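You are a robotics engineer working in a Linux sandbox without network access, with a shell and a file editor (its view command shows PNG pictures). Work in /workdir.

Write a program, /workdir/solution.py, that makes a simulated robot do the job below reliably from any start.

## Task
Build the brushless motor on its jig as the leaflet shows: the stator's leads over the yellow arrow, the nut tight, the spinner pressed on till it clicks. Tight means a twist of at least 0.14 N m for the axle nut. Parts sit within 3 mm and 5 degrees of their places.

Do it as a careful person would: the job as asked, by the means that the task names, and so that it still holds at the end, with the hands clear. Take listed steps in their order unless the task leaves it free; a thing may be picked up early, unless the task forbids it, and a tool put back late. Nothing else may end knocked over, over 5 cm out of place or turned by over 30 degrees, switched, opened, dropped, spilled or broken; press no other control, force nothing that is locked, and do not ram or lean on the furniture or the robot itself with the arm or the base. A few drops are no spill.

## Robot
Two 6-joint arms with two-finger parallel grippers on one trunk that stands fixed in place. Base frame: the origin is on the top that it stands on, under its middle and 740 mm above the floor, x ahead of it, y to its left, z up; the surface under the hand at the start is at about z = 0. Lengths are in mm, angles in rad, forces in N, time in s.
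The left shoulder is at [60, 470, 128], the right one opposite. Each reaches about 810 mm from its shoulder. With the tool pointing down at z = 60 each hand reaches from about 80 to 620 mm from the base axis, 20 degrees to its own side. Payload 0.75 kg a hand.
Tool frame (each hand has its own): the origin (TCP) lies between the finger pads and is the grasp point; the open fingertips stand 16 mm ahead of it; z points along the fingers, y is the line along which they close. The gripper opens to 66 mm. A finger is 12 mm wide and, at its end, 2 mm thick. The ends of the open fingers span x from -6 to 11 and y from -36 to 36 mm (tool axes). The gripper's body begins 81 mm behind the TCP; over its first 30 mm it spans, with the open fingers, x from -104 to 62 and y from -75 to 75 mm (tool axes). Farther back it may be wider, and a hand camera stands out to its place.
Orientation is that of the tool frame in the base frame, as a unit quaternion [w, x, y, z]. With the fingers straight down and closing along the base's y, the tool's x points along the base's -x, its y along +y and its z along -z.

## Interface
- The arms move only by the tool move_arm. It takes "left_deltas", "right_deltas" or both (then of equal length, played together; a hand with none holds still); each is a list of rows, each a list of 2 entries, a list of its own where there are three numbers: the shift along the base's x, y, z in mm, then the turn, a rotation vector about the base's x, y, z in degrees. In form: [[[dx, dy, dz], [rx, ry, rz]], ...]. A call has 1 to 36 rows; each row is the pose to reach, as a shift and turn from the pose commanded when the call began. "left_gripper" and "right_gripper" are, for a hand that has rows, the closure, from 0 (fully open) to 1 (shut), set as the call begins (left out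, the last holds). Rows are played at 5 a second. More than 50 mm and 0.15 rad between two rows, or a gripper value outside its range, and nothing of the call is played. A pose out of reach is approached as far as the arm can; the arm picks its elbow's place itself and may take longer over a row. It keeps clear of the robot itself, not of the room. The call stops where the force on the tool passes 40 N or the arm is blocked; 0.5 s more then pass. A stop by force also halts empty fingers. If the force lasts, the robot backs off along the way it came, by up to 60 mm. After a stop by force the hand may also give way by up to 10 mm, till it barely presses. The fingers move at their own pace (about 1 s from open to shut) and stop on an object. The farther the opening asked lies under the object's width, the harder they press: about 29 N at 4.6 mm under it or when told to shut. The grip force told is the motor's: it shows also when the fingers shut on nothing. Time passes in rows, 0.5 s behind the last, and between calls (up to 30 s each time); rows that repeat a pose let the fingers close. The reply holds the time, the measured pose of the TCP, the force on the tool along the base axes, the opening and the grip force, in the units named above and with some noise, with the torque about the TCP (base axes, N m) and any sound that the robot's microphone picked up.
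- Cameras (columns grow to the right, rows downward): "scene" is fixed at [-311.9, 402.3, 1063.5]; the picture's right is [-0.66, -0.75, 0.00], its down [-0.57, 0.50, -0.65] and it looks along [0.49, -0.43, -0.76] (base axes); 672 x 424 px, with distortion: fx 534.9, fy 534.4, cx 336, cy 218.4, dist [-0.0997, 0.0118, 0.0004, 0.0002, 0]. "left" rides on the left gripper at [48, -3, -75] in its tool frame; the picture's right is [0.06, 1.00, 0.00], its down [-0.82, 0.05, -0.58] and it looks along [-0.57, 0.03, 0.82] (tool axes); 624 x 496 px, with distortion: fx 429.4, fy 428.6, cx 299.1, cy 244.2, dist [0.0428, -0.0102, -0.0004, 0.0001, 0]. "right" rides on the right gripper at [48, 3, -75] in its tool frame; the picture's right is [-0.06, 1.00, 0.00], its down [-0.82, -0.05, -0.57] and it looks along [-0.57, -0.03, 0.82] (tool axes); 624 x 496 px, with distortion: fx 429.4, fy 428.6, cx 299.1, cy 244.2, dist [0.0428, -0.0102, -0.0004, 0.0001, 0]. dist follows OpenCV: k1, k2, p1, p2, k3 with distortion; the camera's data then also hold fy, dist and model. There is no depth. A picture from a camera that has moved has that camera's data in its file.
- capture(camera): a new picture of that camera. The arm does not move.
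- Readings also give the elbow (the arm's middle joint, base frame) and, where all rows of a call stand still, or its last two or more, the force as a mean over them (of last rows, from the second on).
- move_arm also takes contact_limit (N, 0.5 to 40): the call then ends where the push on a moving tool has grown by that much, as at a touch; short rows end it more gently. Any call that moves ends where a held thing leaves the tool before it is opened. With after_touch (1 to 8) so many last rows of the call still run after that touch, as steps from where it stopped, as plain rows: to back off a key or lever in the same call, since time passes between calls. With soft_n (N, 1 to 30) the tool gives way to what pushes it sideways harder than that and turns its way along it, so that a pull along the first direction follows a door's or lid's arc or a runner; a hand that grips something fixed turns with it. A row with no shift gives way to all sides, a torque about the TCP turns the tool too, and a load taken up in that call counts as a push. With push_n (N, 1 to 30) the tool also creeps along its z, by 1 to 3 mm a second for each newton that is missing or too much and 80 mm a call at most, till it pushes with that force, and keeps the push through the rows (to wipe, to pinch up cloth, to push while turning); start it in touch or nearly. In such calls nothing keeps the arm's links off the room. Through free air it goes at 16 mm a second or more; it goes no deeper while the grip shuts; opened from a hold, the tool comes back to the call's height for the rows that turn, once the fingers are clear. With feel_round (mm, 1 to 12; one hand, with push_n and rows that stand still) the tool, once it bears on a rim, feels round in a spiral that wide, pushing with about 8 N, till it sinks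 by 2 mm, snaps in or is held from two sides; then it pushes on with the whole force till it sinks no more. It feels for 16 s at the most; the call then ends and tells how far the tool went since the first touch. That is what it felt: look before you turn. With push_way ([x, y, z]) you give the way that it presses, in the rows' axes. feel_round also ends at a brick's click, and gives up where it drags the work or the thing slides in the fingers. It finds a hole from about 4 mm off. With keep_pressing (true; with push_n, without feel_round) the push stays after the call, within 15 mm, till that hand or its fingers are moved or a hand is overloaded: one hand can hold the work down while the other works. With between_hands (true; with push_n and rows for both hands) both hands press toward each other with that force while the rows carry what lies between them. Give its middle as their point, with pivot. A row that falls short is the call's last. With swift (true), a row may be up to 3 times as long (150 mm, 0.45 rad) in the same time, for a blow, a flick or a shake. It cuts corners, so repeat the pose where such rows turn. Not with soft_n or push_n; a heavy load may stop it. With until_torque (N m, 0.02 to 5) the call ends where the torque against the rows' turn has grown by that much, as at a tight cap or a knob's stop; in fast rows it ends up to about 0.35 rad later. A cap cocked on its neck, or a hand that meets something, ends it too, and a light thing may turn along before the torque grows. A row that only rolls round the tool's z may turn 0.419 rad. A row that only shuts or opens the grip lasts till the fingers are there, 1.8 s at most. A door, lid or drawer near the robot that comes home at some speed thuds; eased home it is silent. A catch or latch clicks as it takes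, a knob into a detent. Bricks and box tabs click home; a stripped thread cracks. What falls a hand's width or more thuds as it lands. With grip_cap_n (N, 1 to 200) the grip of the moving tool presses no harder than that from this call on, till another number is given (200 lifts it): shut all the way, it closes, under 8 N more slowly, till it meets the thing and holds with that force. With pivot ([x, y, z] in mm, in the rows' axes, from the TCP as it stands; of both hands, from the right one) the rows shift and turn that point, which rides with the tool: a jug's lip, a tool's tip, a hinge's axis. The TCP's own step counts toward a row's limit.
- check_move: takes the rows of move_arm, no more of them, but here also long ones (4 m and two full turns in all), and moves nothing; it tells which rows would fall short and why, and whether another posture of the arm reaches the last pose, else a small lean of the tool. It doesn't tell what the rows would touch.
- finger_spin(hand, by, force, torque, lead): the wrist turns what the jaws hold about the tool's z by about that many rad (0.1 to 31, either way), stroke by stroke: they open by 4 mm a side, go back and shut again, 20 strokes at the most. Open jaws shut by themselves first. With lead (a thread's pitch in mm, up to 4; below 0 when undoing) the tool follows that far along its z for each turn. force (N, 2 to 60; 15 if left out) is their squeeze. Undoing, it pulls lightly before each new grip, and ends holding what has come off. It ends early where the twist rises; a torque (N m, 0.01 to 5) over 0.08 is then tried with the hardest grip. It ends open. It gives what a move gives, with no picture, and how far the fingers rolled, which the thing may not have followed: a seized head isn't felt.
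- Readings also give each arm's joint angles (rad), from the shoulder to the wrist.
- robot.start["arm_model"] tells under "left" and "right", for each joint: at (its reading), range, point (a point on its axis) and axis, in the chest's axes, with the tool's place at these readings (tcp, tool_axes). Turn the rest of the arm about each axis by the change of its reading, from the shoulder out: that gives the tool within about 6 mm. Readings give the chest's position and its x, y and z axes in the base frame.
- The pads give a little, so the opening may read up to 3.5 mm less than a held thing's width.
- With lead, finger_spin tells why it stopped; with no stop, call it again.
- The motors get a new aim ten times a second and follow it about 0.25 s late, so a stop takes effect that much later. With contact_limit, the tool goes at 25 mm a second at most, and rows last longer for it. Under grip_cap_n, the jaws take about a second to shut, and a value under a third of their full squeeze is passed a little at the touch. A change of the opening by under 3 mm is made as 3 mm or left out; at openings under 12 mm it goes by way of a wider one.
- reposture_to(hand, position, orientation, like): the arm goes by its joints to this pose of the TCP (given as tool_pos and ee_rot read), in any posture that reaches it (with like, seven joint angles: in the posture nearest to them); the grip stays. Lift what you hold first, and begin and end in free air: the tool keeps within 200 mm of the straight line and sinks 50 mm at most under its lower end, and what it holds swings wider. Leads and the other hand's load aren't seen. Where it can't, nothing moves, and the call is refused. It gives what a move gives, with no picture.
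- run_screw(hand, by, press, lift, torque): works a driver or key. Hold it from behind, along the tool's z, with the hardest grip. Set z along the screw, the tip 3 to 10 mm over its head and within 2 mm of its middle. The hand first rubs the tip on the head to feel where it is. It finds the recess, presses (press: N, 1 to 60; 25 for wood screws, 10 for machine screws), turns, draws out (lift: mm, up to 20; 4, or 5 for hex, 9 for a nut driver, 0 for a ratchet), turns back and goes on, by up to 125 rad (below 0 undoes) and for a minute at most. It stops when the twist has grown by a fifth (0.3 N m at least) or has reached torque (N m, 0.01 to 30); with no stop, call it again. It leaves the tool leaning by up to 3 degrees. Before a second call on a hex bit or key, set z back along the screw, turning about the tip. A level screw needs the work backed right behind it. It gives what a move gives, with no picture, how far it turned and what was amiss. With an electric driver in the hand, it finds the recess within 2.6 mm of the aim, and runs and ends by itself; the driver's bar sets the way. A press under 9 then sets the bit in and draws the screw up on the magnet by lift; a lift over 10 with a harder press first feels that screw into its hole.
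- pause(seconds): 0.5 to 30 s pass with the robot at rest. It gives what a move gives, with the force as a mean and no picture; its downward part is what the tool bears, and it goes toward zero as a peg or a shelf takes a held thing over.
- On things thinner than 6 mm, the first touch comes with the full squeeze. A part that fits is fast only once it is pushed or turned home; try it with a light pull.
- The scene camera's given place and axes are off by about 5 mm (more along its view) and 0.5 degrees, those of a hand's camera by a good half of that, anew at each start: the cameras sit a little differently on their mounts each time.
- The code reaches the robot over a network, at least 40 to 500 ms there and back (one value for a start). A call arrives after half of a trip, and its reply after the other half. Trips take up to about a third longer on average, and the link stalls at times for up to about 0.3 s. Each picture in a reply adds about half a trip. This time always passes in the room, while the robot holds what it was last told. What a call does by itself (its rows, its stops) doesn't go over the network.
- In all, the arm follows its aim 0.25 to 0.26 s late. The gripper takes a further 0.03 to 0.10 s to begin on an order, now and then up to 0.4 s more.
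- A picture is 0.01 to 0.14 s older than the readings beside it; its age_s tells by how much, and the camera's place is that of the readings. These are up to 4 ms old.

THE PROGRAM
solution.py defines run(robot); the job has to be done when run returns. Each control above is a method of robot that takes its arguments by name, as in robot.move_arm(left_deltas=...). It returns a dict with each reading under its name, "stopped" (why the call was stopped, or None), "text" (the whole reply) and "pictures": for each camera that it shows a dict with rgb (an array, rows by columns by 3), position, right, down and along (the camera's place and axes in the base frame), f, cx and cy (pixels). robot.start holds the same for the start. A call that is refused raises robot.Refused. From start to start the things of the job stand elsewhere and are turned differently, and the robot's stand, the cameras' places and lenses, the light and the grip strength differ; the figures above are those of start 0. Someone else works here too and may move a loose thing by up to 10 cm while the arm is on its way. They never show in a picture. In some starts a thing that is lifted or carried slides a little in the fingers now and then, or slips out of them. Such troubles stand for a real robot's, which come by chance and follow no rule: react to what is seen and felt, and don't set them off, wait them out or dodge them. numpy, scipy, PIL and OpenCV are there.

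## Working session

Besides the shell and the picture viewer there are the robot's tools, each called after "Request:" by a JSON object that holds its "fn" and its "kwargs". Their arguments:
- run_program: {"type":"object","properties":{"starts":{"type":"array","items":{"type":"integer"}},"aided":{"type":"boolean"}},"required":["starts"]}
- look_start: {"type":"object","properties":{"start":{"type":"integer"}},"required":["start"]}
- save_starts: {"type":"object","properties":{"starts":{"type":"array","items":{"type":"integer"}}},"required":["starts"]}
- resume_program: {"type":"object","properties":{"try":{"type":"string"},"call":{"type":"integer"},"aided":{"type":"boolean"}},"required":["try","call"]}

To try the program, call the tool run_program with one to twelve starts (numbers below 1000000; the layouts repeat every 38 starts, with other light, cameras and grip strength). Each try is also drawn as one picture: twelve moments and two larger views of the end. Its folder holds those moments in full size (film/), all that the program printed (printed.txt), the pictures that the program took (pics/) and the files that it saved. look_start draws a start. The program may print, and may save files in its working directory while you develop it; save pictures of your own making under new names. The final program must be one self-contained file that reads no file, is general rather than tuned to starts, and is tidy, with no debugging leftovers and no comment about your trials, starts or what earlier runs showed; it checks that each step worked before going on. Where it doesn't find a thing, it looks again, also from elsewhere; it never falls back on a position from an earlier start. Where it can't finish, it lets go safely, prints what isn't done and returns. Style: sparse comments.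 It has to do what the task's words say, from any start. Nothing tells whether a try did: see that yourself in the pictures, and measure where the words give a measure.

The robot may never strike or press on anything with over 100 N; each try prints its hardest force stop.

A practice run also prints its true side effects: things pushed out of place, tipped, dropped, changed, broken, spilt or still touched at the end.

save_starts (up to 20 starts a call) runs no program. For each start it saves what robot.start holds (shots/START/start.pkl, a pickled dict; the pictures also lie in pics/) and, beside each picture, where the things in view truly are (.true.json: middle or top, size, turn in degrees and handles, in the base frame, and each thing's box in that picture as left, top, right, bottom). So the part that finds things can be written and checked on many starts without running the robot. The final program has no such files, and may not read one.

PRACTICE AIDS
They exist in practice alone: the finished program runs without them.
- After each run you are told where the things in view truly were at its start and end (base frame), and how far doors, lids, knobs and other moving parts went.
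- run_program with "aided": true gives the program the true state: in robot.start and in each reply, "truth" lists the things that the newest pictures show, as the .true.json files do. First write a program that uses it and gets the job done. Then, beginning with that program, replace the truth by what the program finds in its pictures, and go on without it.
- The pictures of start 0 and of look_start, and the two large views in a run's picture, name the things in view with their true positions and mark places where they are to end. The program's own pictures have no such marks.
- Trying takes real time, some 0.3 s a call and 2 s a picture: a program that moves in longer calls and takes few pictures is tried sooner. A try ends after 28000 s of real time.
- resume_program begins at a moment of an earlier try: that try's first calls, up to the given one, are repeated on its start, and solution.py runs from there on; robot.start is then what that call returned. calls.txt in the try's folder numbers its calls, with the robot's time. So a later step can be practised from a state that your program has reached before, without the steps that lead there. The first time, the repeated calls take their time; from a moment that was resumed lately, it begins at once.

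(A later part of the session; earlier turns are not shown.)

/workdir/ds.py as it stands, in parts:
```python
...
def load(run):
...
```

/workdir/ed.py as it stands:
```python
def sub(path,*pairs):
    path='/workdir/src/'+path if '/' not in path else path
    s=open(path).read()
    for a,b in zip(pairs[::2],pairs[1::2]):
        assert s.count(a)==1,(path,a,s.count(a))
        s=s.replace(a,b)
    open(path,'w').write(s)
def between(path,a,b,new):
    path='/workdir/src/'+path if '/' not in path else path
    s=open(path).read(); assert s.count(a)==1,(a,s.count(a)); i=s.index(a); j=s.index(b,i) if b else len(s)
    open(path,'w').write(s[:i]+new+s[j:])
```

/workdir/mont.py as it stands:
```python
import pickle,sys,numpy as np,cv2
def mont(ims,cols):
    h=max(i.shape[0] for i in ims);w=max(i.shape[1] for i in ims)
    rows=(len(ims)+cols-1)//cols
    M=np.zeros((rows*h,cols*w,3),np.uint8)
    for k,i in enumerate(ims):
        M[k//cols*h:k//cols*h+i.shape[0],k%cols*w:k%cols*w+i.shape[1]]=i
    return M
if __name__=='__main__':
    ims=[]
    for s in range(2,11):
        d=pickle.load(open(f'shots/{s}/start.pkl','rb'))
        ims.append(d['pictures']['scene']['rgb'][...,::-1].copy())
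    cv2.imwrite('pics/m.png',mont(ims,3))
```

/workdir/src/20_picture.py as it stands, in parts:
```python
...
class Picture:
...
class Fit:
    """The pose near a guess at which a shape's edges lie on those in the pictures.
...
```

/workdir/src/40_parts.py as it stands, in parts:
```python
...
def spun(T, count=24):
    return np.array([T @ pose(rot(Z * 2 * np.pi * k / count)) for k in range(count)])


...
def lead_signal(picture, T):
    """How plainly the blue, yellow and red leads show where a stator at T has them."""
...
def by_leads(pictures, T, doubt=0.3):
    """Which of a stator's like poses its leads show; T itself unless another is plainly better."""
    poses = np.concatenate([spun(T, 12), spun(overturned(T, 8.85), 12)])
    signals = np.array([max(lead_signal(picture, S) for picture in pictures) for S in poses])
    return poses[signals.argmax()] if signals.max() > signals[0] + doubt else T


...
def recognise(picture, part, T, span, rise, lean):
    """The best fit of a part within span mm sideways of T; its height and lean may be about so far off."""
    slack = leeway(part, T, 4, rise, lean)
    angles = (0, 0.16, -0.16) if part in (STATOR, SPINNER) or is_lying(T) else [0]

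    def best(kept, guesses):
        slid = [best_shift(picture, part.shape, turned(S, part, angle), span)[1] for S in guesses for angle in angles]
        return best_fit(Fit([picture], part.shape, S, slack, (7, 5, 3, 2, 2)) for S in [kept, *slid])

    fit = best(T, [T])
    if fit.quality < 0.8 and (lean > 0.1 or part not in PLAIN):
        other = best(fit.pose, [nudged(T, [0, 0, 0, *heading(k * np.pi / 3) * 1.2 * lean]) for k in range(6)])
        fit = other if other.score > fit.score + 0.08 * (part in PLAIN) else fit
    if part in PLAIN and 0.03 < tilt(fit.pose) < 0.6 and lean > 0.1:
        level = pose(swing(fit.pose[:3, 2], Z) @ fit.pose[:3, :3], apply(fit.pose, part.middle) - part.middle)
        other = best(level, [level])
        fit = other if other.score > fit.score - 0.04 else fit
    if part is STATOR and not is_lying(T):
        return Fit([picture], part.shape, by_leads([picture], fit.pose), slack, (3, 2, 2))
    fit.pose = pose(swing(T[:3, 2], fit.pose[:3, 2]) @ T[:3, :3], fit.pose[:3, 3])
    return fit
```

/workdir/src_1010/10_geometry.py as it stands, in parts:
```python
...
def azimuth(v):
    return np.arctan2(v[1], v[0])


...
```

```bash
cd /workdir && cat src/70_bench.py src/80_job.py
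```

```text
# ---------------------------------------------------------------- looking round

PARKING = {"left": pose(facing(0), [330, 450, 260]), "right": pose(facing(0), [330, -450, 260])}
TURNS = (0, 0.7, -0.7, 1.5, -1.5, 2.3, -2.3)
SURVEY = {"right": [(x, y, 10) for k, x in enumerate((130, 270, 410, 540))
                    for y in (-520, -345, -170, 5, 180)[::-1 if k % 2 else 1]],
          "left": [(x, y, 10) for x in (150, 330, 510) for y in (60, 220, 380)]}
TILES = lattice((0, -720, 0), (700, 460, 0), 66)


class Bench:
    """The two hands and what is known of the things round them."""

    def __init__(self, robot):
        self.robot = robot
        self.right, self.left = Hand(robot, "right"), Hand(robot, "left")
        self.room = Room()
        self.room.set_walls(610, -610)  # The hands keep inside these till the walls have been seen.
        self.jig, self.stack = None, []
        self.loose = {}
        self.last_seen = {part: np.array([300.0, -150, 0]) for part in PARTS}
        self.mistaken = {part: [] for part in PARTS}
        self.tried = []  # The grasps tried on the part in work.
        self.dropped = set()

    def set_jig(self, T):
        self.jig = pose(rot(Z * azimuth(T[:3, 0])), T[:3, 3] * [1, 1, 0])
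        self.room.set_jig(self.jig, self.stack)

    def set_part(self, part, T):
        self.loose[part], self.room.solids[part], self.last_seen[part] = T, part_solids(part, T), T[:3, 3]

    def unset_part(self, part):
        self.loose.pop(part, None)
        self.room.solids.pop(part, None)

    def doubt(self, part):
        """Takes it that a part is not where it was thought to be."""
        self.mistaken[part].append(self.loose[part][:3, 3])
        self.unset_part(part)

    def travel(self, hand, goal, onward=()):
        """Goes to a pose by a clear way; tells whether there was one."""
        path = route(hand, self.room, goal, onward)
        done = path is not None and hand.follow(path)
        say("travel", hand.side, goal[:3, 3], path and len(path), done, hand.tool()[:3, 3] - goal[:3, 3], hand.reply["stopped"]) #dev
        return done

    def park(self, hand):
        hand.grip(66)
        if not any(self.travel(hand, shift(P) @ PARKING[hand.side]) for P in ((0, 0, 0), (-40, 0, 30), (0, 0, 60))):
            raise Trouble(f"the {hand.side} arm cannot get out of the way")

    def ready(self, hand):
        """Clears the way for a hand."""
        other = self.left if hand is self.right else self.right
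        if norm(other.tool()[:3, 3] - PARKING[other.side][:3, 3]) > 90:
            self.park(other)
        if not hand.sights:
            self.calibrate(hand)

    def view(self, hand, target, wishes):
        """A picture of a target from the first of some (turn, lean, distance) that can be reached."""
        for wish in wishes:
            T = viewpoint(hand, target, *wish)
            sight = np.linspace(apply(T, hand.seat[:3, 3]), target, 12)[:-3]
            if (hand.joints(T) is not None and self.room.gaps(T, gripper_balls(66)).min() > 15
                    and self.room.gaps(np.eye(4), np.c_[sight, np.zeros(9)], ["axle"]).min() > 5
                    and self.travel(hand, T)):
                return hand.look()
        return None

    def calibrate(self, hand):
        """Learns an arm's flaws by looking at the jig from several sides."""
        if hand is self.right:
            views = [[(turn, lean, distance)] for turn, lean, distance in [
                (0, 0, 320), (0, -0.3, 215), (1.2, 0.1, 210), (2.3, -0.1, 210), (0, 0.1, 205),
                (-1.2, 0.1, 210), (-2.3, -0.1, 210), (-0.6, -0.2, 270), (0.5, 0.45, 230)]]
        else:
            views = [[(turn, lean + more, distance + 150 * more) for more in np.arange(0, 0.65, 0.1)]
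                     for turn, lean, distance in [(0, 0.1, 340), (0.35, 0.3, 290), (-0.35, 0.3, 290),
                                                  (0, 0.5, 260), (0, 0.2, 250)]]
        pictures = []
        for wishes in views:
            picture = self.view(hand, apply(self.jig, Z * 35), wishes)
            if picture is None:
                continue
            pictures.append(picture)
            if len(pictures) == 1:
                hand.find_fingers(pictures)
                picture.pose = hand.camera(picture.q)
            guess = self.jig
            if len(hand.sights) < 3:
                guess = spot_jig(picture, self.jig[:3, 3], 60, azimuth(self.jig[:3, 0]) + np.arange(-2, 3) * 0.07)[0]
            fit = Fit([picture], jig_shape(self.stack), guess, [30, 30, 30, 0.1, 0.1, 0.1], (10, 7, 5, 3, 2, 2))
            say("cal", hand.side, fit.hits, fit.quality, offset(self.jig, fit.pose) * DEG) #dev
            if fit.quality > 0.55 and fit.hits > 40:
                if not self.right.sights:
                    self.set_jig(self.jig @ inv(fit.pose) @ by_arrow(picture, fit.pose))
                    fit = Fit([picture], jig_shape(), by_arrow(picture, fit.pose), fit.slack, (3, 2))
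                hand.learn(picture, self.jig, fit)
        if len(hand.sights) < 2 or not hand.find_fingers(pictures):
            raise Trouble(f"the {hand.side} arm could not take its bearings from the jig")
        hand.learn()
        say("flaws", hand.flaws[:12] * 1000, hand.flaws[12:15], hand.flaws[15:18] * 1000, hand.flaws[18:], offset(hand.mount, hand.seat) * DEG, hand.bias) #dev

    def sight_jig(self, picture, part=None, T=None):
        """The jig's pose as this picture has it, leaving out what a part at T covers."""
        view, shape = picture.without(T, part.radius + 1, 0, part.height) if part else picture, jig_shape(self.stack)
        fit = Fit([view], shape, self.jig, [1.5, 1.5, 1, 0.004, 0.004, 0.01], (7, 5, 3, 2, 2))
        if fit.quality < 0.65:
            starts = [best_shift(view, shape, self.jig @ pose(rot(Z * yaw)), 25)[1] for yaw in np.arange(-3, 4) * 0.05]
            fit = best_fit([fit] + [Fit([view], shape, S, fit.slack, (5, 3, 2, 2)) for S in starts])
        say("jig", fit.hits, fit.quality, offset(self.jig, fit.pose) * DEG) #dev
        if fit.quality < 0.5 or fit.hits < 20:
            return self.jig
        self.set_jig(fit.pose)
        return fit.pose

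    def survey(self, hand, targets, distances=(340,)):
        wishes = [(turn, lean, distance) for distance in distances
                  for turn in (0, 0.8, -0.8, 1.7, -1.7) for lean in (-0.15, 0.05, 0.25, 0.45)]
        pictures = [picture for P in targets if (picture := self.view(hand, np.array(P, float), wishes))]
        for picture in pictures:
            self.room.cover(picture, ["robot", "leaflet", "axle", *self.loose])
        return pictures

    def look_round(self):
        """Finds the jig, the things that stand about and the parts."""
        for hand in (self.left, self.right):
            self.park(hand)
        for away in (0, 0, 90):
            if away:
                self.travel(self.right, shift([-away, 0, away]) @ PARKING["right"])
            scene = Picture(self.robot.capture(camera="scene")["pictures"]["scene"])
            if (jig := find_jig(scene)) is not None:
                break
        else:
            raise Trouble("the jig is not to be seen")
        self.set_jig(jig)
        self.room.set_leaflet(find_leaflet(scene, self.jig))
        self.ready(self.right)
        mark("survey") #dev
        pictures = self.survey(self.right, SURVEY["right"])
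        mark("survey") #dev
        plan = wood_plan(pictures)
        self.room.set_walls(table_reach(plan[305:], PLAN[305:, 0, 0]), table_reach(plan[:, 95::-1].T, PLAN[0, 95::-1, 1]))
        boards = find_boards(pictures, plan)
        for T in boards:
            self.room.add_board(T)
        for part in (STATOR, BELL, LOWER_BEARING, UPPER_BEARING, COLLAR, SPACER, NUT, SPINNER):
            for place in self.pick_out(part, pictures, TILES)[:1]:
                self.last_seen[part] = place
        boards.sort(key=lambda T: norm(T[:3, 3] - self.last_seen[SPACER]) - norm(T[:3, 3] - self.last_seen[COLLAR]))
        for T, pegs in zip(boards, (STATOR_PEGS, ROTOR_PEGS)):
            self.room.add_pegs(T, pegs)

    def pick_out(self, part, pictures, tiles, least=0.58):
        """Notes where a part is if the pictures show it well; else gives the places where it may be."""
        places = []
        for score, T in find_part(pictures, self.room, part, tiles, self.mistaken[part], part in self.dropped):
            if score > least:
                self.set_part(part, T)
                say("found", part.name, score, truth(part, T, True)) #dev
                for picture in pictures:
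                    self.room.cover(picture, [part])
                break
            if score > 0.3 and all(norm(T[:2, 3] - P[:2]) > 40 for P in places):
                places.append(apply(T, part.middle) * [1, 1, 0])
        return np.reshape(places[:3], (-1, 3))

    def search(self, part):
        """Looks for a part: round where it last was, then everywhere, then with the other hand."""
        if self.tried:
            self.dropped.add(part)
        near, pictures = self.last_seen[part] * [1, 1, 0], []
        around = near + [(-60, -60, 10), (-60, 60, 10), (60, 60, 10), (60, -60, 10)]
        for hand, targets, tiles in ((self.right, around, TILES[norm(TILES - near) < 200]),
                                     (self.right, SURVEY["right"], TILES), (self.left, SURVEY["left"], TILES)):
            self.ready(hand)
            pictures += self.survey(hand, targets)
            places = self.pick_out(part, pictures, tiles, 0.62)
            if len(places):
                pictures += self.survey(hand, [P + (0, side, 10) for P in places for side in (-25, 25)], (260, 340))
                self.pick_out(part, pictures, places, 0.58 if hand is self.right else 0.4)
            if part in self.loose:
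                return self.ready(self.right)
        raise Lost(f"the {part.name} is nowhere to be seen")

    def locate(self, part):
        """Has a close look at a loose part, searching for it if it is not where it was."""
        self.right.grip(66)
        for _ in range(4):
            if part not in self.loose:
                self.search(part)
            T = self.loose[part]
            for turns in (TURNS, TURNS[3:] + TURNS[1:3], TURNS[::-1]):
                wishes = [(turn, lean, distance) for distance in (190, 240, 300, 380)
                          for lean in (0, 0.25, 0.5) for turn in turns]
                picture = self.view(self.right, apply(T, part.middle), wishes)
                if picture is None:
                    return T
                fit = recognise(picture, part, T, 10, 3, 0.2)
                say("locate", part.name, fit.hits, fit.quality, offset(T, fit.pose) * DEG, "truth", truth(part, fit.pose)) #dev
                if fit.quality > 0.6:
                    if part in (NUT, COLLAR) and part in self.dropped and not is_lying(fit.pose):
                        fit.pose = which_way_up(picture, part, fit.pose)
                    self.set_part(part, self.room.grounded(part, fit.pose, picture.eye))
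                    return self.loose[part]
                if fit.quality < 0.4:
                    break
            self.doubt(part)
        raise Trouble(f"the {part.name} cannot be made out")


# ---------------------------------------------------------------- the job

NUT_START, NUT_PITCH, ROLL_END = 85.0, 1.25, 2.68
NUT_TORQUE = 0.21  # More than the 0.14 N m asked for, as the reading is noisy.
# With their feet below these heights, parts slide the rest of the way down by themselves.
SLIDES_FROM = {LOWER_BEARING: 74, SPACER: 74, UPPER_BEARING: 74, SPINNER: 77}


class Builder(Handler):
    def inspect(self, part):
        """How far a part on the axle is off its seat; None if it is not on the axle."""
        hand, seat = self.right, OnAxle(np.eye(4), part).poses[0]
        hand.grip(66)
        pictures = []
        for first, lean in ((0.5, 0.1), (0, 0.5), (-1.2, 0.3)):
            picture = self.view(hand, apply(self.jig @ seat, part.middle), [(first + turn, lean, 175) for turn in TURNS])
            if picture:
                picture.pose = inv(self.sight_jig(picture, part, self.jig @ seat)) @ picture.pose
                pictures.append(picture)
            if len(pictures) > 1:
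                fit = on_axle(pictures, part, seat)
                say("inspect", part.name, fit.hits, fit.quality, offset(seat, fit.pose) * DEG, "truth", truth(part, self.jig @ fit.pose)) #dev
                if fit.quality > 0.55:
                    self.set_part(part, self.jig @ fit.pose)
                    return offset(seat, fit.pose)
        return None

    def line_up(self, on_jig, height):
        """Brings the held part to a height over its place on the jig; gives the place as last seen."""
        hand = self.right
        for _ in range(5):
            picture = hand.look()
            self.check_hold(hand, picture)
            place = self.sight_jig(picture, hand.part, hand.tool() @ hand.held) @ on_jig
            over = shift(Z * height) @ place
            miss = offset(over, hand.tool() @ hand.held)
            say("miss", miss * DEG) #dev
            if norm(miss[:2]) < 0.9 and abs(miss[2]) < 2 and norm(miss[3:5]) < 0.03 and abs(miss[5]) < 0.035:
                break
            if miss[2] < -3 and norm(miss[:2]) > 4:
                hand.slide(shift(-Z * miss[2]) @ hand.tool(), 4)
            if norm(miss[:3]) > 5 or norm(miss[3:]) > 0.06:
                hand.slide(over @ inv(hand.held), 4)
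            hand.settle(over @ inv(hand.held), 0.6, 1.3, 0.015, hand.held[:3, 3])
        if norm(offset(over, hand.tool() @ hand.held)[:2]) > 3:
            raise Trouble(f"the {hand.part.name} cannot be lined up with the axle")
        return place

    def thread_on(self, part):
        """Lowers the held part over the axle till it rests."""
        hand, goal = self.right, OnAxle(self.jig, part)
        rest = NUT_START - NUT.seat if part is NUT else 0
        on_jig = inv(self.jig) @ self.bring(hand, goal) @ shift(Z * rest)
        place = self.line_up(on_jig, goal.rise - rest - 15)
        gate = BOSS_TOP + 3.5 - STATOR.seat
        gap = self.lower(hand, place, gate + 1 if part is STATOR else -1)
        for _ in range(5):
            if gap < 3 and (part is not NUT or norm((hand.tool() @ hand.held - place)[:2, 3]) < 1.7):
                return
            if part.seat + gap < SLIDES_FROM.get(part, 0):
                return
            place = self.line_up(on_jig, gate if part is STATOR and gap < gate + 4 else gap + 6)
            gap = self.lower(hand, place, -1, 3)
        if gap >= 3:
            raise Trouble(f"the {part.name} does not go down the axle")

    def grip_nut(self, foot, hard):
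        """Winds the wrist back and grips the nut anew: lightly for a stroke, or hard and with the whole pads."""
        hand = self.right
        hand.grip(40)
        hand.roll(-ROLL_END)
        self.sight_jig(hand.look(), NUT, self.jig @ shift(Z * foot))
        tool = pose(facing(azimuth(-hand.tool()[:3, 0])), apply(self.jig, Z * (foot + NUT.tips + 16)))
        tool = tool @ shift(-X * PAD * hard)
        if norm((tool - hand.tool())[:2, 3]) > 5:
            hand.slide(shift(Z * (hand.tool() - tool)[2, 3]) @ tool, 4)
        if norm((tool - hand.tool())[:3, 3]) > 6:
            hand.slide(tool, 4)
        hand.settle(tool, 0.9, 1.2, 0.02)
        hand.grip(0, grip_cap_n=200 if hard else 17)
        say("nut grip", hand.width, hand.reply["right_grasp_force"], offset(tool, hand.tool()) * DEG, hand.force) #dev
        if hand.width < NUT.waist - 6:
            raise Trouble("the nut has come off the axle")

    def leave_nut(self):
        self.right.grip(44)
        self.right.slide(shift(Z * 22) @ self.right.tool())

    def stroke(self, angle, step):
        """Turns the gripped nut on; gives how far, and whether it has met resistance."""
        hand, start = self.right, self.right.aim[5]
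        free = hand.roll(min(start + angle, start + 35.9 * step, ROLL_END), step, until_torque=0.13)
        say("stroke", free, start, hand.q[5], hand.moment, hand.force, hand.width, offset(self.jig, hand.tool())[:3]) #dev
        return hand.q[5] - start, not free or hand.moment > 0.15 or hand.width < NUT.waist - 1.5

    def wrench(self, friction):
        """Twists the gripped nut little by little; gives the most torque that it bore.

        The fingers slide over its ridges till they lie on two flats, where they hold best.
        """
        hand, twists, borne = self.right, [0], 0
        while borne < NUT_TORQUE and len(twists) < (60 if borne > 0.07 else 28) and hand.width > NUT.waist - 1.8:
            hand.play([hand.aim + [0, 0, 0, 0, 0, 0.012]] * 3)
            twists.append(hand.moment - friction)
            borne = max(borne, np.mean(twists[-2:]))
        say("wrench", friction, (np.array(twists) * 100).round().astype(int).tolist(), hand.width) #dev
        return borne

    def tighten(self, foot):
        """Runs the nut down, stroke by stroke, and makes it tight."""
        hand, frictions, twists, stiff = self.right, [0.03], [], foot < NUT.seat + 0.5
        self.room.solids[NUT] = part_solids(NUT, self.jig @ shift(Z * foot))
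        yaw = azimuth(self.jig[:3, 3] - hand.chain.shoulder)
        if not hand.part and not self.travel(hand, pose(facing(yaw), apply(self.jig, Z * (foot + NUT.height + 24)))):
            raise Trouble("there is no way to the nut")
        while foot > NUT.seat - 3 and len(twists) < 4:
            if stiff:
                self.grip_nut(max(foot, NUT.seat), True)
                twists.append(self.wrench(max(np.median(frictions), 0.02)))
                self.leave_nut()
                if twists[-1] > NUT_TORQUE or sum(twist > 0.17 for twist in twists) > 1:
                    return True
                stiff = twists[-1] > 0.08
                continue
            if hand.part:
                hand.part, angle = None, np.clip(2.5 / (norm(hand.held[:2, 3]) + 0.1), 1, 5)
            else:
                self.grip_nut(max(foot, NUT.seat), False)
                angle = 2 * ROLL_END
            angle, stiff = self.stroke(angle, 0.148 if foot > NUT.seat + 1.8 else 0.08)
            foot -= angle * NUT_PITCH / (2 * np.pi)
            say("foot", foot) #dev
            if not stiff:
                frictions.append(hand.moment)
            if stiff := stiff or foot < NUT.seat - 0.5:
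                self.leave_nut()
        raise Trouble("the nut does not get tight")

    def press_home(self):
        """Presses on the spinner with the fingers astride its tip; tells whether it has clicked."""
        hand = self.right
        yaw = azimuth(self.jig[:3, 3] - hand.chain.shoulder)
        tool = pose(facing(yaw), apply(self.jig, Z * (SPINNER.seat + 42))) @ shift([-PAD, 0, -16])
        hand.grip(24)
        if not self.travel(hand, shift(Z * 22) @ tool):
            raise Trouble("there is no way to the spinner")
        hand.settle(shift(Z * 5) @ tool, 0.6, 1.5, 0.02)
        for depth in range(-2, 16, 2):
            free = hand.slide(shift(-Z * depth) @ tool, 30)
            say("press", depth, free, offset(tool, hand.tool()) * DEG, hand.force, hand.width, hand.sounds) #dev
            if not free or hand.force[2] > (12 if "snap" in hand.sounds else 30):
                break
        hand.grip(45)
        hand.slide(shift(Z * 30) @ tool)
        return "snap" in hand.sounds

    def put_on(self, part):
        """Fetches a part and leaves it on the axle; tells whether it is fast there."""
        self.fetch(part)
        self.right.sounds = ""
        self.thread_on(part)
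        if part is NUT:
            return self.tighten(NUT_START)
        self.release(self.right)
        return part is not SPINNER

    def mount(self, part):
        """Goes on with a part till it is seen to sit right, and is fast if it has to be."""
        fast, trouble, self.tried = part not in (NUT, SPINNER), None, []
        for _ in range(12):
            try:
                if trouble:
                    self.recover(part)
                    trouble = None
                miss = self.inspect(part) if self.tried and part not in self.loose else None
                loose_nut = (NUT_START - NUT.seat) * (part is NUT and not fast)
                if (miss is None or norm(miss[:2]) > 2.5 or not -3 < miss[2] < 3.3 + loose_nut
                        or norm(miss[3:5]) > 0.07 or part is STATOR and abs(miss[5]) > 0.07):
                    fast = part not in (NUT, SPINNER)
                    fast = self.put_on(part)
                elif not fast:
                    del self.loose[part]
                    fast = self.tighten(NUT.seat + max(miss[2] - 1, 0)) if part is NUT else self.press_home()
                else:
                    self.unset_part(part)
                    self.stack += [(radius, part.seat + low, part.seat + high) for radius, low, high in part.bulk]
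                    return self.set_jig(self.jig)
            except (Trouble, self.robot.Refused) as error:
                say("TROUBLE", error) #dev
                trouble = error
        raise Lost(trouble or f"the {part.name} does not stay in its place")


def run(robot):
    builder, left_to_do = Builder(robot), list(PARTS)
    try:
        builder.look_round()
        while left_to_do:
            mark(left_to_do[0].name, builder) #dev
            builder.mount(left_to_do[0])
            left_to_do.pop(0)
    except (Lost, Trouble, robot.Refused) as trouble:
        print(f"Stopped: {trouble}. Not done: {', '.join(part.name for part in left_to_do)}.")
    for step in (builder.free_hands, lambda: builder.park(builder.left), lambda: builder.park(builder.right)):
        with contextlib.suppress(Trouble, robot.Refused):
            step()
```

```bash
cd /workdir && cat dv.sh && ./dv.sh 032_start101 95 175 | cut -c1-230 | head -70
```

```text
#!/bin/bash
# dv.sh RUN [from] [to] : dev.txt without routine lines
awk -v a=${2:-0} -v b=${3:-99999} '{n=substr($1,2,length($1)-2)+0; if($1!~/^\[/ || (n>=a && n<=b)) print}' runs/$1/dev.txt | grep -vE "${X:-\] (travel|cal|flaws|down|miss|jig|settled|gripped) }" | sed 's/np.float64//g; s/array//g' | cut -c1-${W:-170}
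[96] board 0.869552 [(148, 0.36), (193, 0.52), (205, 0.49), (92, 0.21)]
[96] board 0.8113588 [(176, 0.37), (147, 0.31), (158, 0.34), (282, 0.57)]
[96] find stator [(0.79, ([169.0,  70.0,  19.0])), (0.31, ([292.0, 148.0,   9.0])), (0.27, ([ 444.0, -179.0,   18.0]))]
[96] found stator 0.79 [ 3.9 -0.9  4.7] T15/17
[96] find rotor bell [(0.84, ([ 454.0, -177.0,   22.0])), (0.29, ([274.0, 125.0,  15.0])), (0.28, ([ 437.0, -187.0,   39.0]))]
[96] found rotor bell 0.84 [-0.7 -2.1  0.8] T3/0
[96] find lower bearing [(0.92, ([281.0, 140.0,  21.0])), (0.86, ([223.0,  48.0,  21.0])), (0.42, ([ 335.0, -336.0,   22.0]))]
[96] found lower bearing 0.92 [ 3.7  3.3 -2.1] T3/0
[96] find upper bearing [(0.86, ([223.0,  48.0,  21.0])), (0.42, ([ 335.0, -336.0,   22.0])), (0.29, ([305.0,  -4.0,  27.0]))]
[96] found upper bearing 0.86 [ 0.5  0.8 -1.7] T1/0
[96] find collar [(0.85, ([ 336.0, -336.0,   23.0])), (0.2, ([268.0, 166.0,  17.0])), (0.19, ([268.0, 165.0,  17.0]))]
[96] found collar 0.85 [-1.9 -0.3  0.7] T0/0
[96] find spacer [(0.82, ([304.0,  -1.0,  25.0])), (0.31, ([295.0, -98.0,  27.0])), (0.29, ([ 301.0, -147.0,   30.0]))]
[96] found spacer 0.82 [1.3 1.  1. ] T0/0
[96] find nut [(0.86, ([ 457.0, -433.0,   20.0])), (0.48, ([344.0,  69.0,  21.0])), (0.3, ([ 480.0, -366.0,   21.0]))]
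[96] found nut 0.86 [-2.5 -1.1  0.8] T0/0
[96] find spinner [(0.84, ([ 231.0, -211.0,   20.0])), (0.44, ([ 233.0, -227.0,   32.0])), (0.41, ([ 326.0, -449.0,   31.0]))]
[96] found spinner 0.84 [-1.1  2.7  1.3] T90/91
[96] ===== stator
[100] locate stator 84 1.0 [-1.6 -3.3 -4.5  1.5  4.1 -4.7] truth [ 2.2  1.6 -1.6] T17/17
[100] grasps [(3.9, 21, 61), (4.2, 22, 61), (4.4, 21, 61), (5.1, 13, 61), (5.2, 28, 61), (5.3, 29, 61), (6.2, 21, 61), (6.3, 31, 61), (6.6, 21, 61), (7.7, 22, 61), (7.8, 
[104] take stator 73 0.83 [-0.0 -1.6 -0.6 -0.0  0.3 -0.1] truth [ 1.9  2.4 -1.4] T17/17
[106] take stator 129 0.76 [ 0.2  0.4 -0.3  0.1 -0.2 -0.2] truth [ 2.   2.  -1.5] T17/17
[121] hold stator 44.8 112 0.84 [  0.1   0.9   0.5   0.3   0.5 -29.5] truth [-0.6  6.8 -2.4] T17/18
[124] hold stator 44.5 111 0.85 [ 0.1 -0.2  0.1  0.1  0.1  2.4] truth [-2.   6.   0.2] T1/0
[126] hold stator 44.5 107 0.82 [ 0.1 -0.1 -0.1  0.0 -0.1  0.0] truth [-1.8  5.4  0.8] T0/0
[134] hold stator 44.5 95 0.73 [-0.0 -0.0  0.0 -0.1  0.1 -0.0] truth [-1.4  5.8  0.1] T0/0
[138] hold stator 44.5 98 0.75 [ 0.1 -0.1  0.1 -1.1 -1.1  0.4] truth [-1.9  6.1  0.5] T2/2
[143] hold stator 44.5 94 0.72 [ 0.0 -0.0  0.1 -0.3 -0.2  0.2] truth [-1.5  5.8  0.9] T1/1
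[146] hold stator 44.5 98 0.75 [ 0.2 -0.2  0.2 -1.4 -1.2  0.4] truth [-1.2  5.3  0.8] T3/2
[153] hold stator 44.5 53 0.78 [ 0.0 -0.0 -0.0 -0.2 -0.2  0.1] truth [-1.6  5.7  0.3] T1/1
[157] hold stator 44.5 52 0.76 [ 1.4 -1.9  0.4 -5.2 -3.6  1.7] truth [-2.3  6.8  0.7] T7/7
[161] hold stator 44.5 56 0.82 [-0.1  0.0  0.1 -0.2 -0.0 -0.0] truth [-1.6  6.4  0.3] T1/1
[165] hold stator 44.5 54 0.79 [ 0.1 -0.0  0.6 -2.3 -1.3  0.4] truth [-1.3  6.6 -0.1] T3/3
[172] hold stator 44.5 52 0.76 [ 0.0 -0.1  0.2 -1.3 -0.7  0.2] truth [-1.2  5.6  0.4] T2/2
```

```bash
cd /workdir && cat fv.py; ls runs/032_start101/pics | sed -n 25,45p | tr '\n' ' '; python3 fv.py 3 0.8 032_start101:106 032_start101:121 032_start101:124
```

```text
import sys,pickle,glob,cv2,numpy as np
from mont import mont
# fv.py cols scale run:n[:x0,y0,x1,y1] ...
cols,sc=int(sys.argv[1]),float(sys.argv[2]); ims=[]; L={}; run=None
for a in sys.argv[3:]:
    f=a.split(':')
    if '_' in f[0]: run=f.pop(0)
    n=int(f[0])
    if run not in L: L[run]=pickle.load(open(f'runs/{run}/log.pkl','rb'))
    n,_,_,o=[l for l in L[run]['log'] if l[0]<=n and l[1]=='capture'][-1]
    im=cv2.imdecode(list(o['pictures'].values())[0]['rgb'],1)[...,::-1]; box=[int(x) for x in f[1].split(',')] if len(f)>1 else [0,0,im.shape[1],im.shape[0]]
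    im=im[box[1]:box[3],box[0]:box[2]]; g=min(2,125/np.percentile(im,75)); im=cv2.resize(np.clip(im*max(g,1.),0,255).astype(np.uint8),None,fx=sc,fy=sc,interpolation=cv2.INTER_CUBIC if sc>1 else cv2.INTER_AREA)
    last={}
    for m,name,pts,hits,q,T in L[run]['fits']:
        if m==n and (name not in last or hits>=last[name][1]): last[name]=(pts,hits,q)
    for k,(name,(pts,hits,q)) in enumerate(last.items()):
        for u in (pts-box[:2]+.5)*sc-.5:
            if abs(u).max()<3000: cv2.circle(im,(int(round(u[0])),int(round(u[1]))),1,[(0,255,0),(255,0,255),(255,255,0)][k%3],-1)
    cv2.putText(im,f"{run[-8:]} {n} "+' '.join(f'{k[:4]} {v[2]:.2f}' for k,v in last.items()),(3,14),0,.5,(0,255,255),1); ims.append(im)
cv2.imwrite('pics/m.png',mont(ims,cols))
040_right.json 040_right.png 045_right.json 045_right.png 050_right.json 050_right.png 054_right.json 054_right.png 057_right.json 057_right.png 060_right.json 060_right.png 064_right.json 064_right.png 067_right.json 067_right.png 070_right.json 070_right.png 074_right.json 074_right.png 077_right.json 
```

View /workdir/pics/m.png

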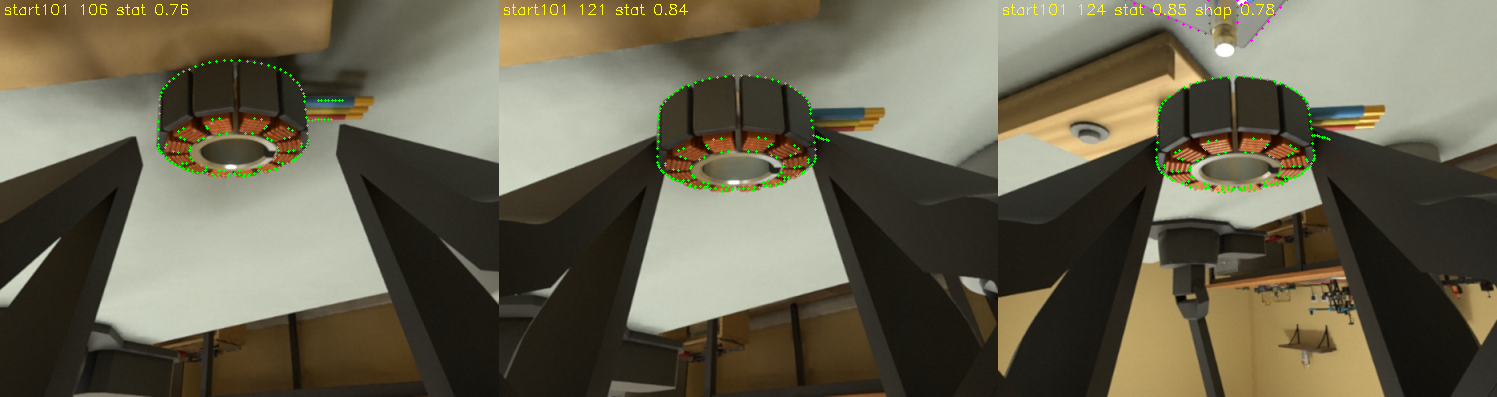

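```bash
cd /workdir && cat o5.py rp.py | head -90; cat devlog.py | head -80; cat d7.py
```

```text
from ds import *
import sys,os,time
src=open('d7.py').read(); _pk=pickle; exec(src[src.index('def _enc'):src.index('def dump')])
def state(run,tag):
    d=pickle.load(open(f'runs/{run}/state_{tag}.pkl','rb')); b=Builder(FR(d['start'])); s=_dec(d['state'])
    for h in(b.right,b.left): h.__dict__.update(s[h.side])
    b.room.__dict__.update(s['room']); b.__dict__.update(s['bench']); return b
if __name__=='__main__':
  for r in sorted(glob.glob("runs/026_*")):
    run=os.path.basename(r); out=[]; t0=time.time()
    for part in(STATOR,BELL,NUT):
        if not os.path.exists(f'{r}/state_{part.name}.pkl'): continue
        try: b=state(run,part.name)
        except Exception: continue
        g=TurnOver(b.right,b.room,part,pose(rot(X*np.pi))); out.append(f"{part.name} {len(g.spots)}")
    print(run,out,f'{time.time()-t0:.1f}s')
"""offline replay of a logged run: from rp import *; b=replay(run,tag,upto) (code must make the same calls)"""
import pickle,sys,os
os.makedirs('/tmp/rp',exist_ok=True); os.chdir('/tmp/rp')
exec(open('/workdir/solution.py').read())
np.set_printoptions(suppress=True,precision=2,linewidth=200)
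class Stop(BaseException): pass
class Fake:
    class Refused(Exception): pass
    def __init__(s,run,upto):
        s.d=pickle.load(open(f'/workdir/runs/{run}/log.pkl','rb')); s.log={l[0]:l for l in s.d['log']}; s.start=s.d['start']; s.upto=upto; s.n=0
    def reply(s,n):
        o=dict(s.log[n][3])
        if 'pictures' in o: o['pictures']={c:{a:(b if a!='rgb' else cv2.imdecode(b,1)) for a,b in p.items()} for c,p in o['pictures'].items()}
        return o
    def __getattr__(s,name):
        def call(**kw):
            if s.n>=s.upto: raise Stop
            s.n+=1
            assert s.log[s.n][1]==name,(s.n,name,s.log[s.n][1])
            return s.reply(s.n)
        return call
def replay(run,tag,upto,stop_at=None):
    f=Fake(run,upto); d=pickle.load(open(f'/workdir/runs/{run}/state_{tag}.pkl','rb')); f.n=d['n']
    r=Spy(f); r.extra={}; r.start=f.reply(max(n for n in f.log if n<=d['n'] and f.log[n][1]=='move_arm')) if any(n<=d['n'] for n in f.log) else f.start
    b=restore(r,run,tag)
    if stop_at:
        def boom(*a,**k): raise Stop
        setattr(b,stop_at,boom)
    try: b.mount({p.name:p for p in PARTS}[tag])
    except Stop: pass
    r.f.flush(); b.fake=f
    return b


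import pickle as _pk, time as _tm, traceback as _tb
DEG=np.array([1,1,1,57.3,57.3,57.3])
NAMES={'stator':'wound stator','lower bearing':'ball bearing','upper bearing':'ball bearing','spacer':'brass spacer','rotor bell':'rotor bell','collar':'axle collar','nut':'axle nut','spinner':'spinner cap'}
SPY=None; CAP=1400
class Spy:
    def __init__(s,robot):
        global SPY; SPY=s
        s._r=robot; s.start=robot.start; s.Refused=robot.Refused; s.log=[]; s.truth=robot.start.get('truth'); s.n=0; s.f=open('dev.txt','w'); s.fits=[]; s.shots=[]; s.t0=_tm.time()
    def __getattr__(s,name):
        fn=getattr(s._r,name)
        def call(**kw):
            if s.n>CAP or _tm.time()-s.t0>9000: raise RuntimeError('cap')
            o=fn(**kw); s.n+=1
            if 'truth' in o: s.truth=o['truth']
            s.log.append((s.n,name,kw,{k:(v if k!='pictures' else {c:{a:(b if a!='rgb' else cv2.imencode('.png',b)[1]) for a,b in p.items()} for c,p in v.items()}) for k,v in o.items()}))
            for k in o:
                if 'sound' in k or 'heard' in k: say('SOUND',k,o[k])
            return o
        return call
    def save(s,**extra): _pk.dump(dict(start=dict(s.start),log=s.log,fits=s.fits,shots=s.shots,**extra),open('log.pkl','wb'))
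def say(*a):
    if SPY is None: return
    with np.printoptions(suppress=True,precision=1,floatmode='fixed',linewidth=200): print(f'[{SPY.n}]',*[round(float(x),2) if isinstance(x,float) else x for x in a],file=SPY.f,flush=True)
def truth(part,T):
    if SPY is None or not SPY.truth: return ''
    c=apply(T,part.middle+(X*11 if part is STATOR else 0)); ts=[t for t in SPY.truth if t['name']==NAMES[part.name]]
    if not ts: return None
    t=min(ts,key=lambda t:norm(c-t['centre'])); return f"{(c-t['centre']).round(1)} T{np.degrees(tilt(T)):.0f}/{t['tilt']}"
_look=Hand.look
def _look2(h):
    p=_look(h); p.n=SPY.n; p.side=h.side; SPY.shots.append((SPY.n,h.side,p.pose.copy(),h.width,h.seat.copy(),p.q.copy())); return p
Hand.look=_look2
_fit=Fit.__init__
def _fit2(f,pictures,shape,*a,**k):
    _fit(f,pictures,shape,*a,**k); p=pictures[0]
    if SPY is not None and hasattr(p,'n'): SPY.fits.append((p.n,getattr(shape,'__name__',''),p.project(shape(apply(inv(f.pose),p.eye))[:,0],f.pose).astype(np.float32),f.hits,f.quality,f.pose))
Fit.__init__=_fit2
def truth(part,T,anywhere=False):
    if SPY is None or not SPY.truth: return ''
    pool=[t for l in SPY.log[-90:] for t in l[3].get('truth',[])] if anywhere else SPY.truth
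    c=apply(T,part.middle+(X*11 if part is STATOR else 0)); ts=[t for t in pool if t['name']==NAMES[part.name]]
    if not ts: return None
    j=[t for t in SPY.start['truth'] if t['name']=='motor jig']
    if j and hasattr(SPY,'jig0'): c=apply(inv(SPY.jig0),c)+[*j[0]['centre'][:2],0]
    t=min(ts,key=lambda t:norm(c-t['centre'])); return f"{(c-t['centre']).round(1)} T{np.degrees(tilt(T)):.0f}/{t['tilt']}"
_cal=Bench.calibrate
def _cal2(b,h):
    _cal(b,h)
    if h is b.right: SPY.jig0=b.jig.copy(); SPY.extra['jig0']=b.jig.copy()
Bench.calibrate=_cal2
def mark(tag,b=None):
    if tag=='survey': SPY.extra.setdefault('survey',[]).append(SPY.n); return
    say('=====',tag); dump(b,tag)
def _enc(v):
    if isinstance(v,Part): return ('@part',v.name)
    if isinstance(v,Solid): return ('@solid',v.__dict__)
    if isinstance(v,dict): return {_enc(k):_enc(x) for k,x in v.items()}
    if isinstance(v,list): return [_enc(x) for x in v]
    if isinstance(v,set): return {_enc(x) for x in v}
    return v
def _dec(v):
    if isinstance(v,tuple) and len(v)==2 and isinstance(v[0],str) and v[0]=='@part': return {p.name:p for p in PARTS}[v[1]]
    if isinstance(v,tuple) and len(v)==2 and isinstance(v[0],str) and v[0]=='@solid': o=Solid.__new__(Solid); o.__dict__.update(v[1]); return o
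    if isinstance(v,dict): return {_dec(k):_dec(x) for k,x in v.items()}
    if isinstance(v,list): return [_dec(x) for x in v]
    if isinstance(v,set): return {_dec(x) for x in v}
    return v
def dump(b,tag):
    hs=lambda h:{k:v for k,v in h.__dict__.items() if k not in('robot','chain','reply')}
    _pk.dump(dict(n=SPY.n,start=dict(SPY.start),jig0=SPY.jig0,state=_enc(dict(right=hs(b.right),left=hs(b.left),room=b.room.__dict__,bench={k:v for k,v in b.__dict__.items() if k not in('robot','left','right','room')}))),open(f'state_{tag}.pkl','wb'))
def restore(r,run,tag):
    d=_pk.load(open(f'/workdir/runs/{run}/state_{tag}.pkl','rb')); now=r.start; r.start=d['start']; r.n=d['n']; r.jig0=r.extra['jig0']=d['jig0']; b=Builder(r); s=_dec(d['state'])
    for h in(b.right,b.left): h.__dict__.update(s[h.side]); h.reply=now
    b.room.__dict__.update(s['room']); b.__dict__.update(s['bench']); return b
RESUME=None
_run=run
def run(robot):
    r=Spy(robot); r.extra={}; t0=_tm.time()
    try:
        if RESUME and r.start['time']>1:
            R=min(RESUME,key=lambda R:norm(_pk.load(open(f'/workdir/runs/{R[0]}/state_{R[1]}.pkl','rb'))['state']['right']['read'][:3,3]-r.start['right_tool_pos']))
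            b=restore(r,*R[:2]); k=[p.name for p in PARTS].index(R[1])
            for part in PARTS[k:k+R[2]]: mark(part.name,b); b.mount(part)
            b.park(b.right)
        else: _run(r)
    except Exception: say(_tb.format_exc()); print('EXCEPTION')
    say('time',_tm.time()-t0,_tm.process_time()); r.save(**r.extra)
```

```bash
cd /workdir && cat ds.py | head -40; cat > o13.py <<'EOF'
from ds import *
import sys
run='032_start101'
d=pickle.load(open(f'runs/{run}/log.pkl','rb'))
def pic(n):
    l=[l for l in d['log'] if l[0]==n][0]; p=dict(list(l[3]['pictures'].values())[0]); p['rgb']=cv2.imdecode(p['rgb'],1)
    P=Picture(p); s=[s for s in d['shots'] if s[0]==n][0]; P.pose=s[2]; return P
for n in (106,121,124):
    P=pic(n); f=[f for f in d['fits'] if f[0]==n and f[1]=='stator_shape']
    print(n,[(round(x[4],2),int(np.degrees(azimuth(x[5][:3,0])))) for x in f])
    T=f[0][5]
    print(np.round([lead_signal(P,S) for S in spun(T,12)],2))
EOF
python3 o13.py
```

```text
import glob,pickle
exec(''.join(open(f).read() for f in sorted(glob.glob('/workdir/src/*.py'))))
from mont import mont
np.set_printoptions(suppress=True,precision=2,linewidth=200)
class FR:
    def __init__(s,st): s.start=st
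def load(run):
    d=pickle.load(open(f'/workdir/runs/{run}/log.pkl','rb')); H={}
    for side in('left','right'):
        h=Hand(FR(d['start']),side); h.flaws,h.seat=d['flaws'][side][:2]; H[side]=h
    out=[]
    for tag,side,i,q,w in d['pics']:
        p=Picture(d['log'][i][3]['pictures'][side]); p.q=q; p.pose=H[side].camera(q); p.tag=tag; p.side=side; p.width=w; p.hand=H[side]; p.n=i+1; p.run=run
        p.truth=[l[3]['truth'] for l in d['log'][:i+2] if 'truth' in l[3]][-1]; p.truth0=d['start']['truth']; out.append(p)
    return out,H,d
def bgr(p,gain=1): return np.clip(p.rgb[...,::-1]*gain,0,255).astype(np.uint8)
def crop(p,c,r,sc,pts=(),gain=1,label=None):
    M=np.array([[sc,0,sc*(r-c[0])],[0,sc,sc*(r-c[1])]],float)
    im=cv2.warpAffine(bgr(p,gain),M,(int(2*r*sc),)*2,flags=cv2.INTER_CUBIC)
    for k,P in enumerate(pts):
        for u in np.reshape(P,(-1,2)):
            u=(u-c+r)*sc; cv2.circle(im,(int(round(u[0])),int(round(u[1]))),1,[(0,255,0),(255,0,255),(255,255,0),(0,0,255)][k%4],-1)
    if label: cv2.putText(im,label,(3,14),0,.5,(0,255,255),1)
    return im
def show(ims,cols): cv2.imwrite('/workdir/pics/m.png',mont(ims,cols))
def shots(run,lo=0,hi=10**9):
    """Pictures (with calibrated pose and finger mask) of a run, by call number."""
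    d=pickle.load(open(f'/workdir/runs/{run}/log.pkl','rb')); L={l[0]:l for l in d['log']}; out=[]
    if lo=='survey': lo,hi=d['survey']
    for n,side,P,w,seat,q in d['shots']:
        if lo<=n<=hi:
            data=dict(L[n][3]['pictures'][side]); data['rgb']=cv2.imdecode(data['rgb'],1); p=Picture(data); p.pose=P; p.n=n; p.side=side; p.seat=seat; p.width=w; p.run=run
            corners=np.array([[8.7,0,16],[-1.4,0,16],[8.7,1.5,16],[-12.5,0,-50],[20,20,-35],[20,70,-35],[-12.5,70,-50]])+Y*w/2
            for s in(-1,1): p.hide(p.lens(apply(inv(seat),corners*[1,s,1])))
            p.truth=([l[3]['truth'] for l in d['log'] if l[0]<=n and 'truth' in l[3]] or [None])[-1]; out.append(p)
    return out,d
def scene_of(d,k=0):
    data=dict([l[3]['pictures']['scene'] for l in d['log'] if 'scene' in l[3].get('pictures',{})][k]); data['rgb']=cv2.imdecode(data['rgb'],1); return Picture(data)
DEG=np.array([1,1,1,57.3,57.3,57.3])
def say(*a): pass
106 [(np.float64(0.76), -132), (np.float64(0.76), -132), (np.float64(0.47), -119), (np.float64(0.48), -146), (np.float64(0.76), -132), (np.float64(0.76), -132), (np.float64(0.48), -120), (np.float64(0.67), -133), (np.float64(0.76), -132), (np.float64(0.22), -124), (np.float64(0.75), -132), (np.float64(0.74), -132), (np.float64(0.39), -117), (np.float64(0.76), -132), (np.float64(0.76), -132), (np.float64(0.39), -129), (np.float64(0.45), -147), (np.float64(0.65), -131), (np.float64(0.75), -132), (np.float64(0.31), -145), (np.float64(0.75), -132), (np.float64(0.76), -132), (np.float64(0.39), -144), (np.float64(0.76), -132)]
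[ 0.8   0.02 -0.02 -0.01  0.    0.    0.01  0.    0.19 -0.   -0.06  0.01]
121 [(np.float64(0.75), -132), (np.float64(0.79), -132), (np.float64(0.79), -132), (np.float64(0.79), -132), (np.float64(0.84), -161), (np.float64(0.84), -161)]
[ 0.66 -0.   -0.    0.    0.    0.    0.   -0.02  0.02  0.01 -0.13  0.32]
124 [(np.float64(0.85), -176), (np.float64(0.84), -176), (np.float64(0.84), -176), (np.float64(0.84), -176), (np.float64(0.83), -176), (np.float64(0.84), -176)]
[-0.01  0.73  0.    0.    0.01 -0.    0.    0.   -0.03  0.16  0.01 -0.23]
```

```bash
cd /workdir && python3 - <<'EOF'
from ed import *
sub('src/40_parts.py','''        return Fit([picture], part.shape, by_leads([picture], fit.pose), slack, (3, 2, 2))
''','''        nearest = max(spun(fit.pose, 12), key=lambda S: S[:3, 0] @ T[:3, 0])
        return Fit([picture], part.shape, by_leads([picture], nearest), slack, (3, 2, 2))
''')
EOF
W=200 ./dv.sh 032_start101 660 720 | head -30; echo; X='\] (down|miss|jig|settled|gripped) ' W=200 ./dv.sh 032_start102 98 150 | head -40
```

```text
[667] wrench 0.03 [0, 4, 10, 9, 12, 10, 8, 15, 8, 5, 0, 8, 6, 7, 1, 4, 4, 3, -3, -3, 0, 0, 3, 8, 11, 15, 10, 16, 19, 21, 19, 16, 18, 19, 20, 21, 22] 23.2
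[676] inspect nut 72 0.8 [-0.4 -0.1  1.6  0.0 -0.2 -0.0] truth [ 0.9 -1.4  1.1] T0/0
[676] ===== spinner
[680] locate spinner 66 1.0 [-1.2 -1.7 -0.4  0.2  0.0  0.0] truth [-1.3  0.9  0.1] T90/91
[680] grasps [(7.4, 23, 54), (7.7, 15, 54), (8.2, 26, 54), (8.5, 19, 54), (8.6, 26, 54), (8.7, 19, 54), (8.9, 23, 48), (9.2, 15, 48), (9.7, 26, 48), (9.9, 19, 48), (10.1, 26, 48), (10.2, 19, 48)]
[684] take spinner 52 0.9 [ 0.5  0.2  0.9 -0.5 -1.5  0.0] truth [-2.1  1.4  0.5] T92/91
[686] take spinner 55 0.96 [-0.1  0.1  0.2  0.1 -0.4  0.0] truth [-2.2  1.5  0.2] T92/91
[691] hold spinner 35.7 41 0.85 [ -1.7  -0.3  -0.7   0.0 -25.1  -0.0] truth [-1.2  1.4  1.1] T118/119
[691] TROUBLE there is no way to take the spinner down
[709] locate spinner 65 0.94 [ 1.0  0.6 -0.3  0.7 -0.0  0.0] truth [0.1 1.2 1.5] T90/91
[709] grasps [(8.1, 23, 54), (8.9, 26, 54), (9.1, 23, 54), (9.6, 23, 48), (9.8, 26, 54), (10.3, 38, 54), (10.3, 44, 54), (10.3, 26, 48), (10.6, 33, 54), (10.6, 23, 48), (11.3, 26, 48), (11.4, 28, 54)]
[713] take spinner 58 0.97 [ 0.2 -0.8 -0.1 -0.5 -2.3 -0.0] truth [0.7 1.  0.6] T93/91
[715] take spinner 56 1.0 [-0.3 -0.1 -0.4 -0.1  0.2  0.0] truth [0.9 1.3 0.3] T92/91
[720] hold spinner 36.5 43 1.0 [-0.2  0.3  1.0 -0.5 -0.2 -0.0] truth [ 0.6  0.6 -0.1] T92/91

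[99] travel right [321.9  97.3  85.7] 29 True [-5.8  2.1  0.3] None
[100] locate stator 118 0.76 [-1.2 -0.8 -0.9 -0.3  1.0  0.3] truth [0.  1.5 0.3] T15/17
[100] grasps []
[100] shift right SetAside 5 []
[100] shift left SetAside 5 [(0.4, 8, 61), (0.4, 8, 61), (0.4, 15, 61), (0.5, 9, 61), (0.5, 0, 61), (0.5, 3, 61), (0.6, 5, 61), (0.9, 7, 61), (0.9, 8, 61), (1.1, 10, 61), (1.6, 15, 61), (1.6, 15, 61)]
[103] travel right [ 330.0 -450.0  260.0] 27 True [-1.6 -1.8  1.6] None
[105] travel left [264.2  -3.4 248.3] 21 True [-2.9 -1.8 -7.0] None
[106] cal left 133 0.76 [ 14.8   2.1 -11.5   2.4  -2.0  -3.0]
[108] travel left [231.8 -54.5 190.9] 4 True [-3.9  1.0 -1.4] None
[109] cal left 129 0.88 [ 2.7  1.2 -2.6  0.2  0.2  0.2]
[111] travel left [315.9 -18.3 190.9] 8 True [ 3.2  0.9 -1.1] None
[112] cal left 147 0.84 [ 0.3 -5.5 -1.3 -1.6 -1.1  0.0]
[114] travel left [269.2 -25.6 144.2] 5 True [-2.1  1.2 -7.7] None
[115] cal left 93 0.62 [-1.6 -2.4  2.8 -2.7  0.7 -2.4]
[117] travel left [286.6 -66.7 172.0] 4 True [ 0.2  1.0 -0.5] None
[118] cal left 149 0.85 [0.4 0.9 1.4 1.1 0.1 0.3]
[118] TROUBLE the left arm could not take its bearings from the jig
[121] travel left [330.0 450.0 260.0] 25 True [-0.4  2.6  4.7] None
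[123] travel right [ 278.4 -207.2  165.0] 11 True [-2.9  0.9 -0.8] None
[127] travel right [322.2  98.2  84.5] 12 True [ 3.4 -0.1 -3.0] None
[128] locate stator 106 0.68 [-1.1 -0.5  0.0 -0.3  0.3 -0.1] truth [0.5 2.5 0. ] T15/17
[128] grasps []
[128] shift right SetAside 5 []
[128] shift left SetAside 5 [(0.4, 7, 61), (0.4, 8, 61), (0.4, 15, 61), (0.5, 8, 61), (0.5, 15, 61), (0.5, 0, 61), (0.5, 3, 61), (0.6, 5, 61), (0.9, 8, 61), (1.0, 8, 61), (1.1, 10, 61), (1.6, 15, 61)]
[131] travel right [ 330.0 -450.0  260.0] 29 True [-0.3  0.2  2.0] None
[134] travel left [357.1 178.5  65.1] 20 True [-0.9  2.4 -3.4] None
[135] take stator 84 0.98 [ 3.8  5.6  1.1  1.1 -0.6 -0.2] truth [ 1.1 -3.5  2.8] T16/17
[137] take stator 83 1.0 [ 0.6  0.7  0.2  0.0 -0.4 -0.1] truth [ 1.2 -4.3  3.2] T16/17
[144] hold stator 45.4 73 0.96 [-1.6  2.8  0.4  0.0 -0.2 -0.2] truth [ 0.2 -4.2  3.4] T16/16
[146] travel left [165.3  75.0  52.6] 15 True [-1.2  0.7  2.5] None
```

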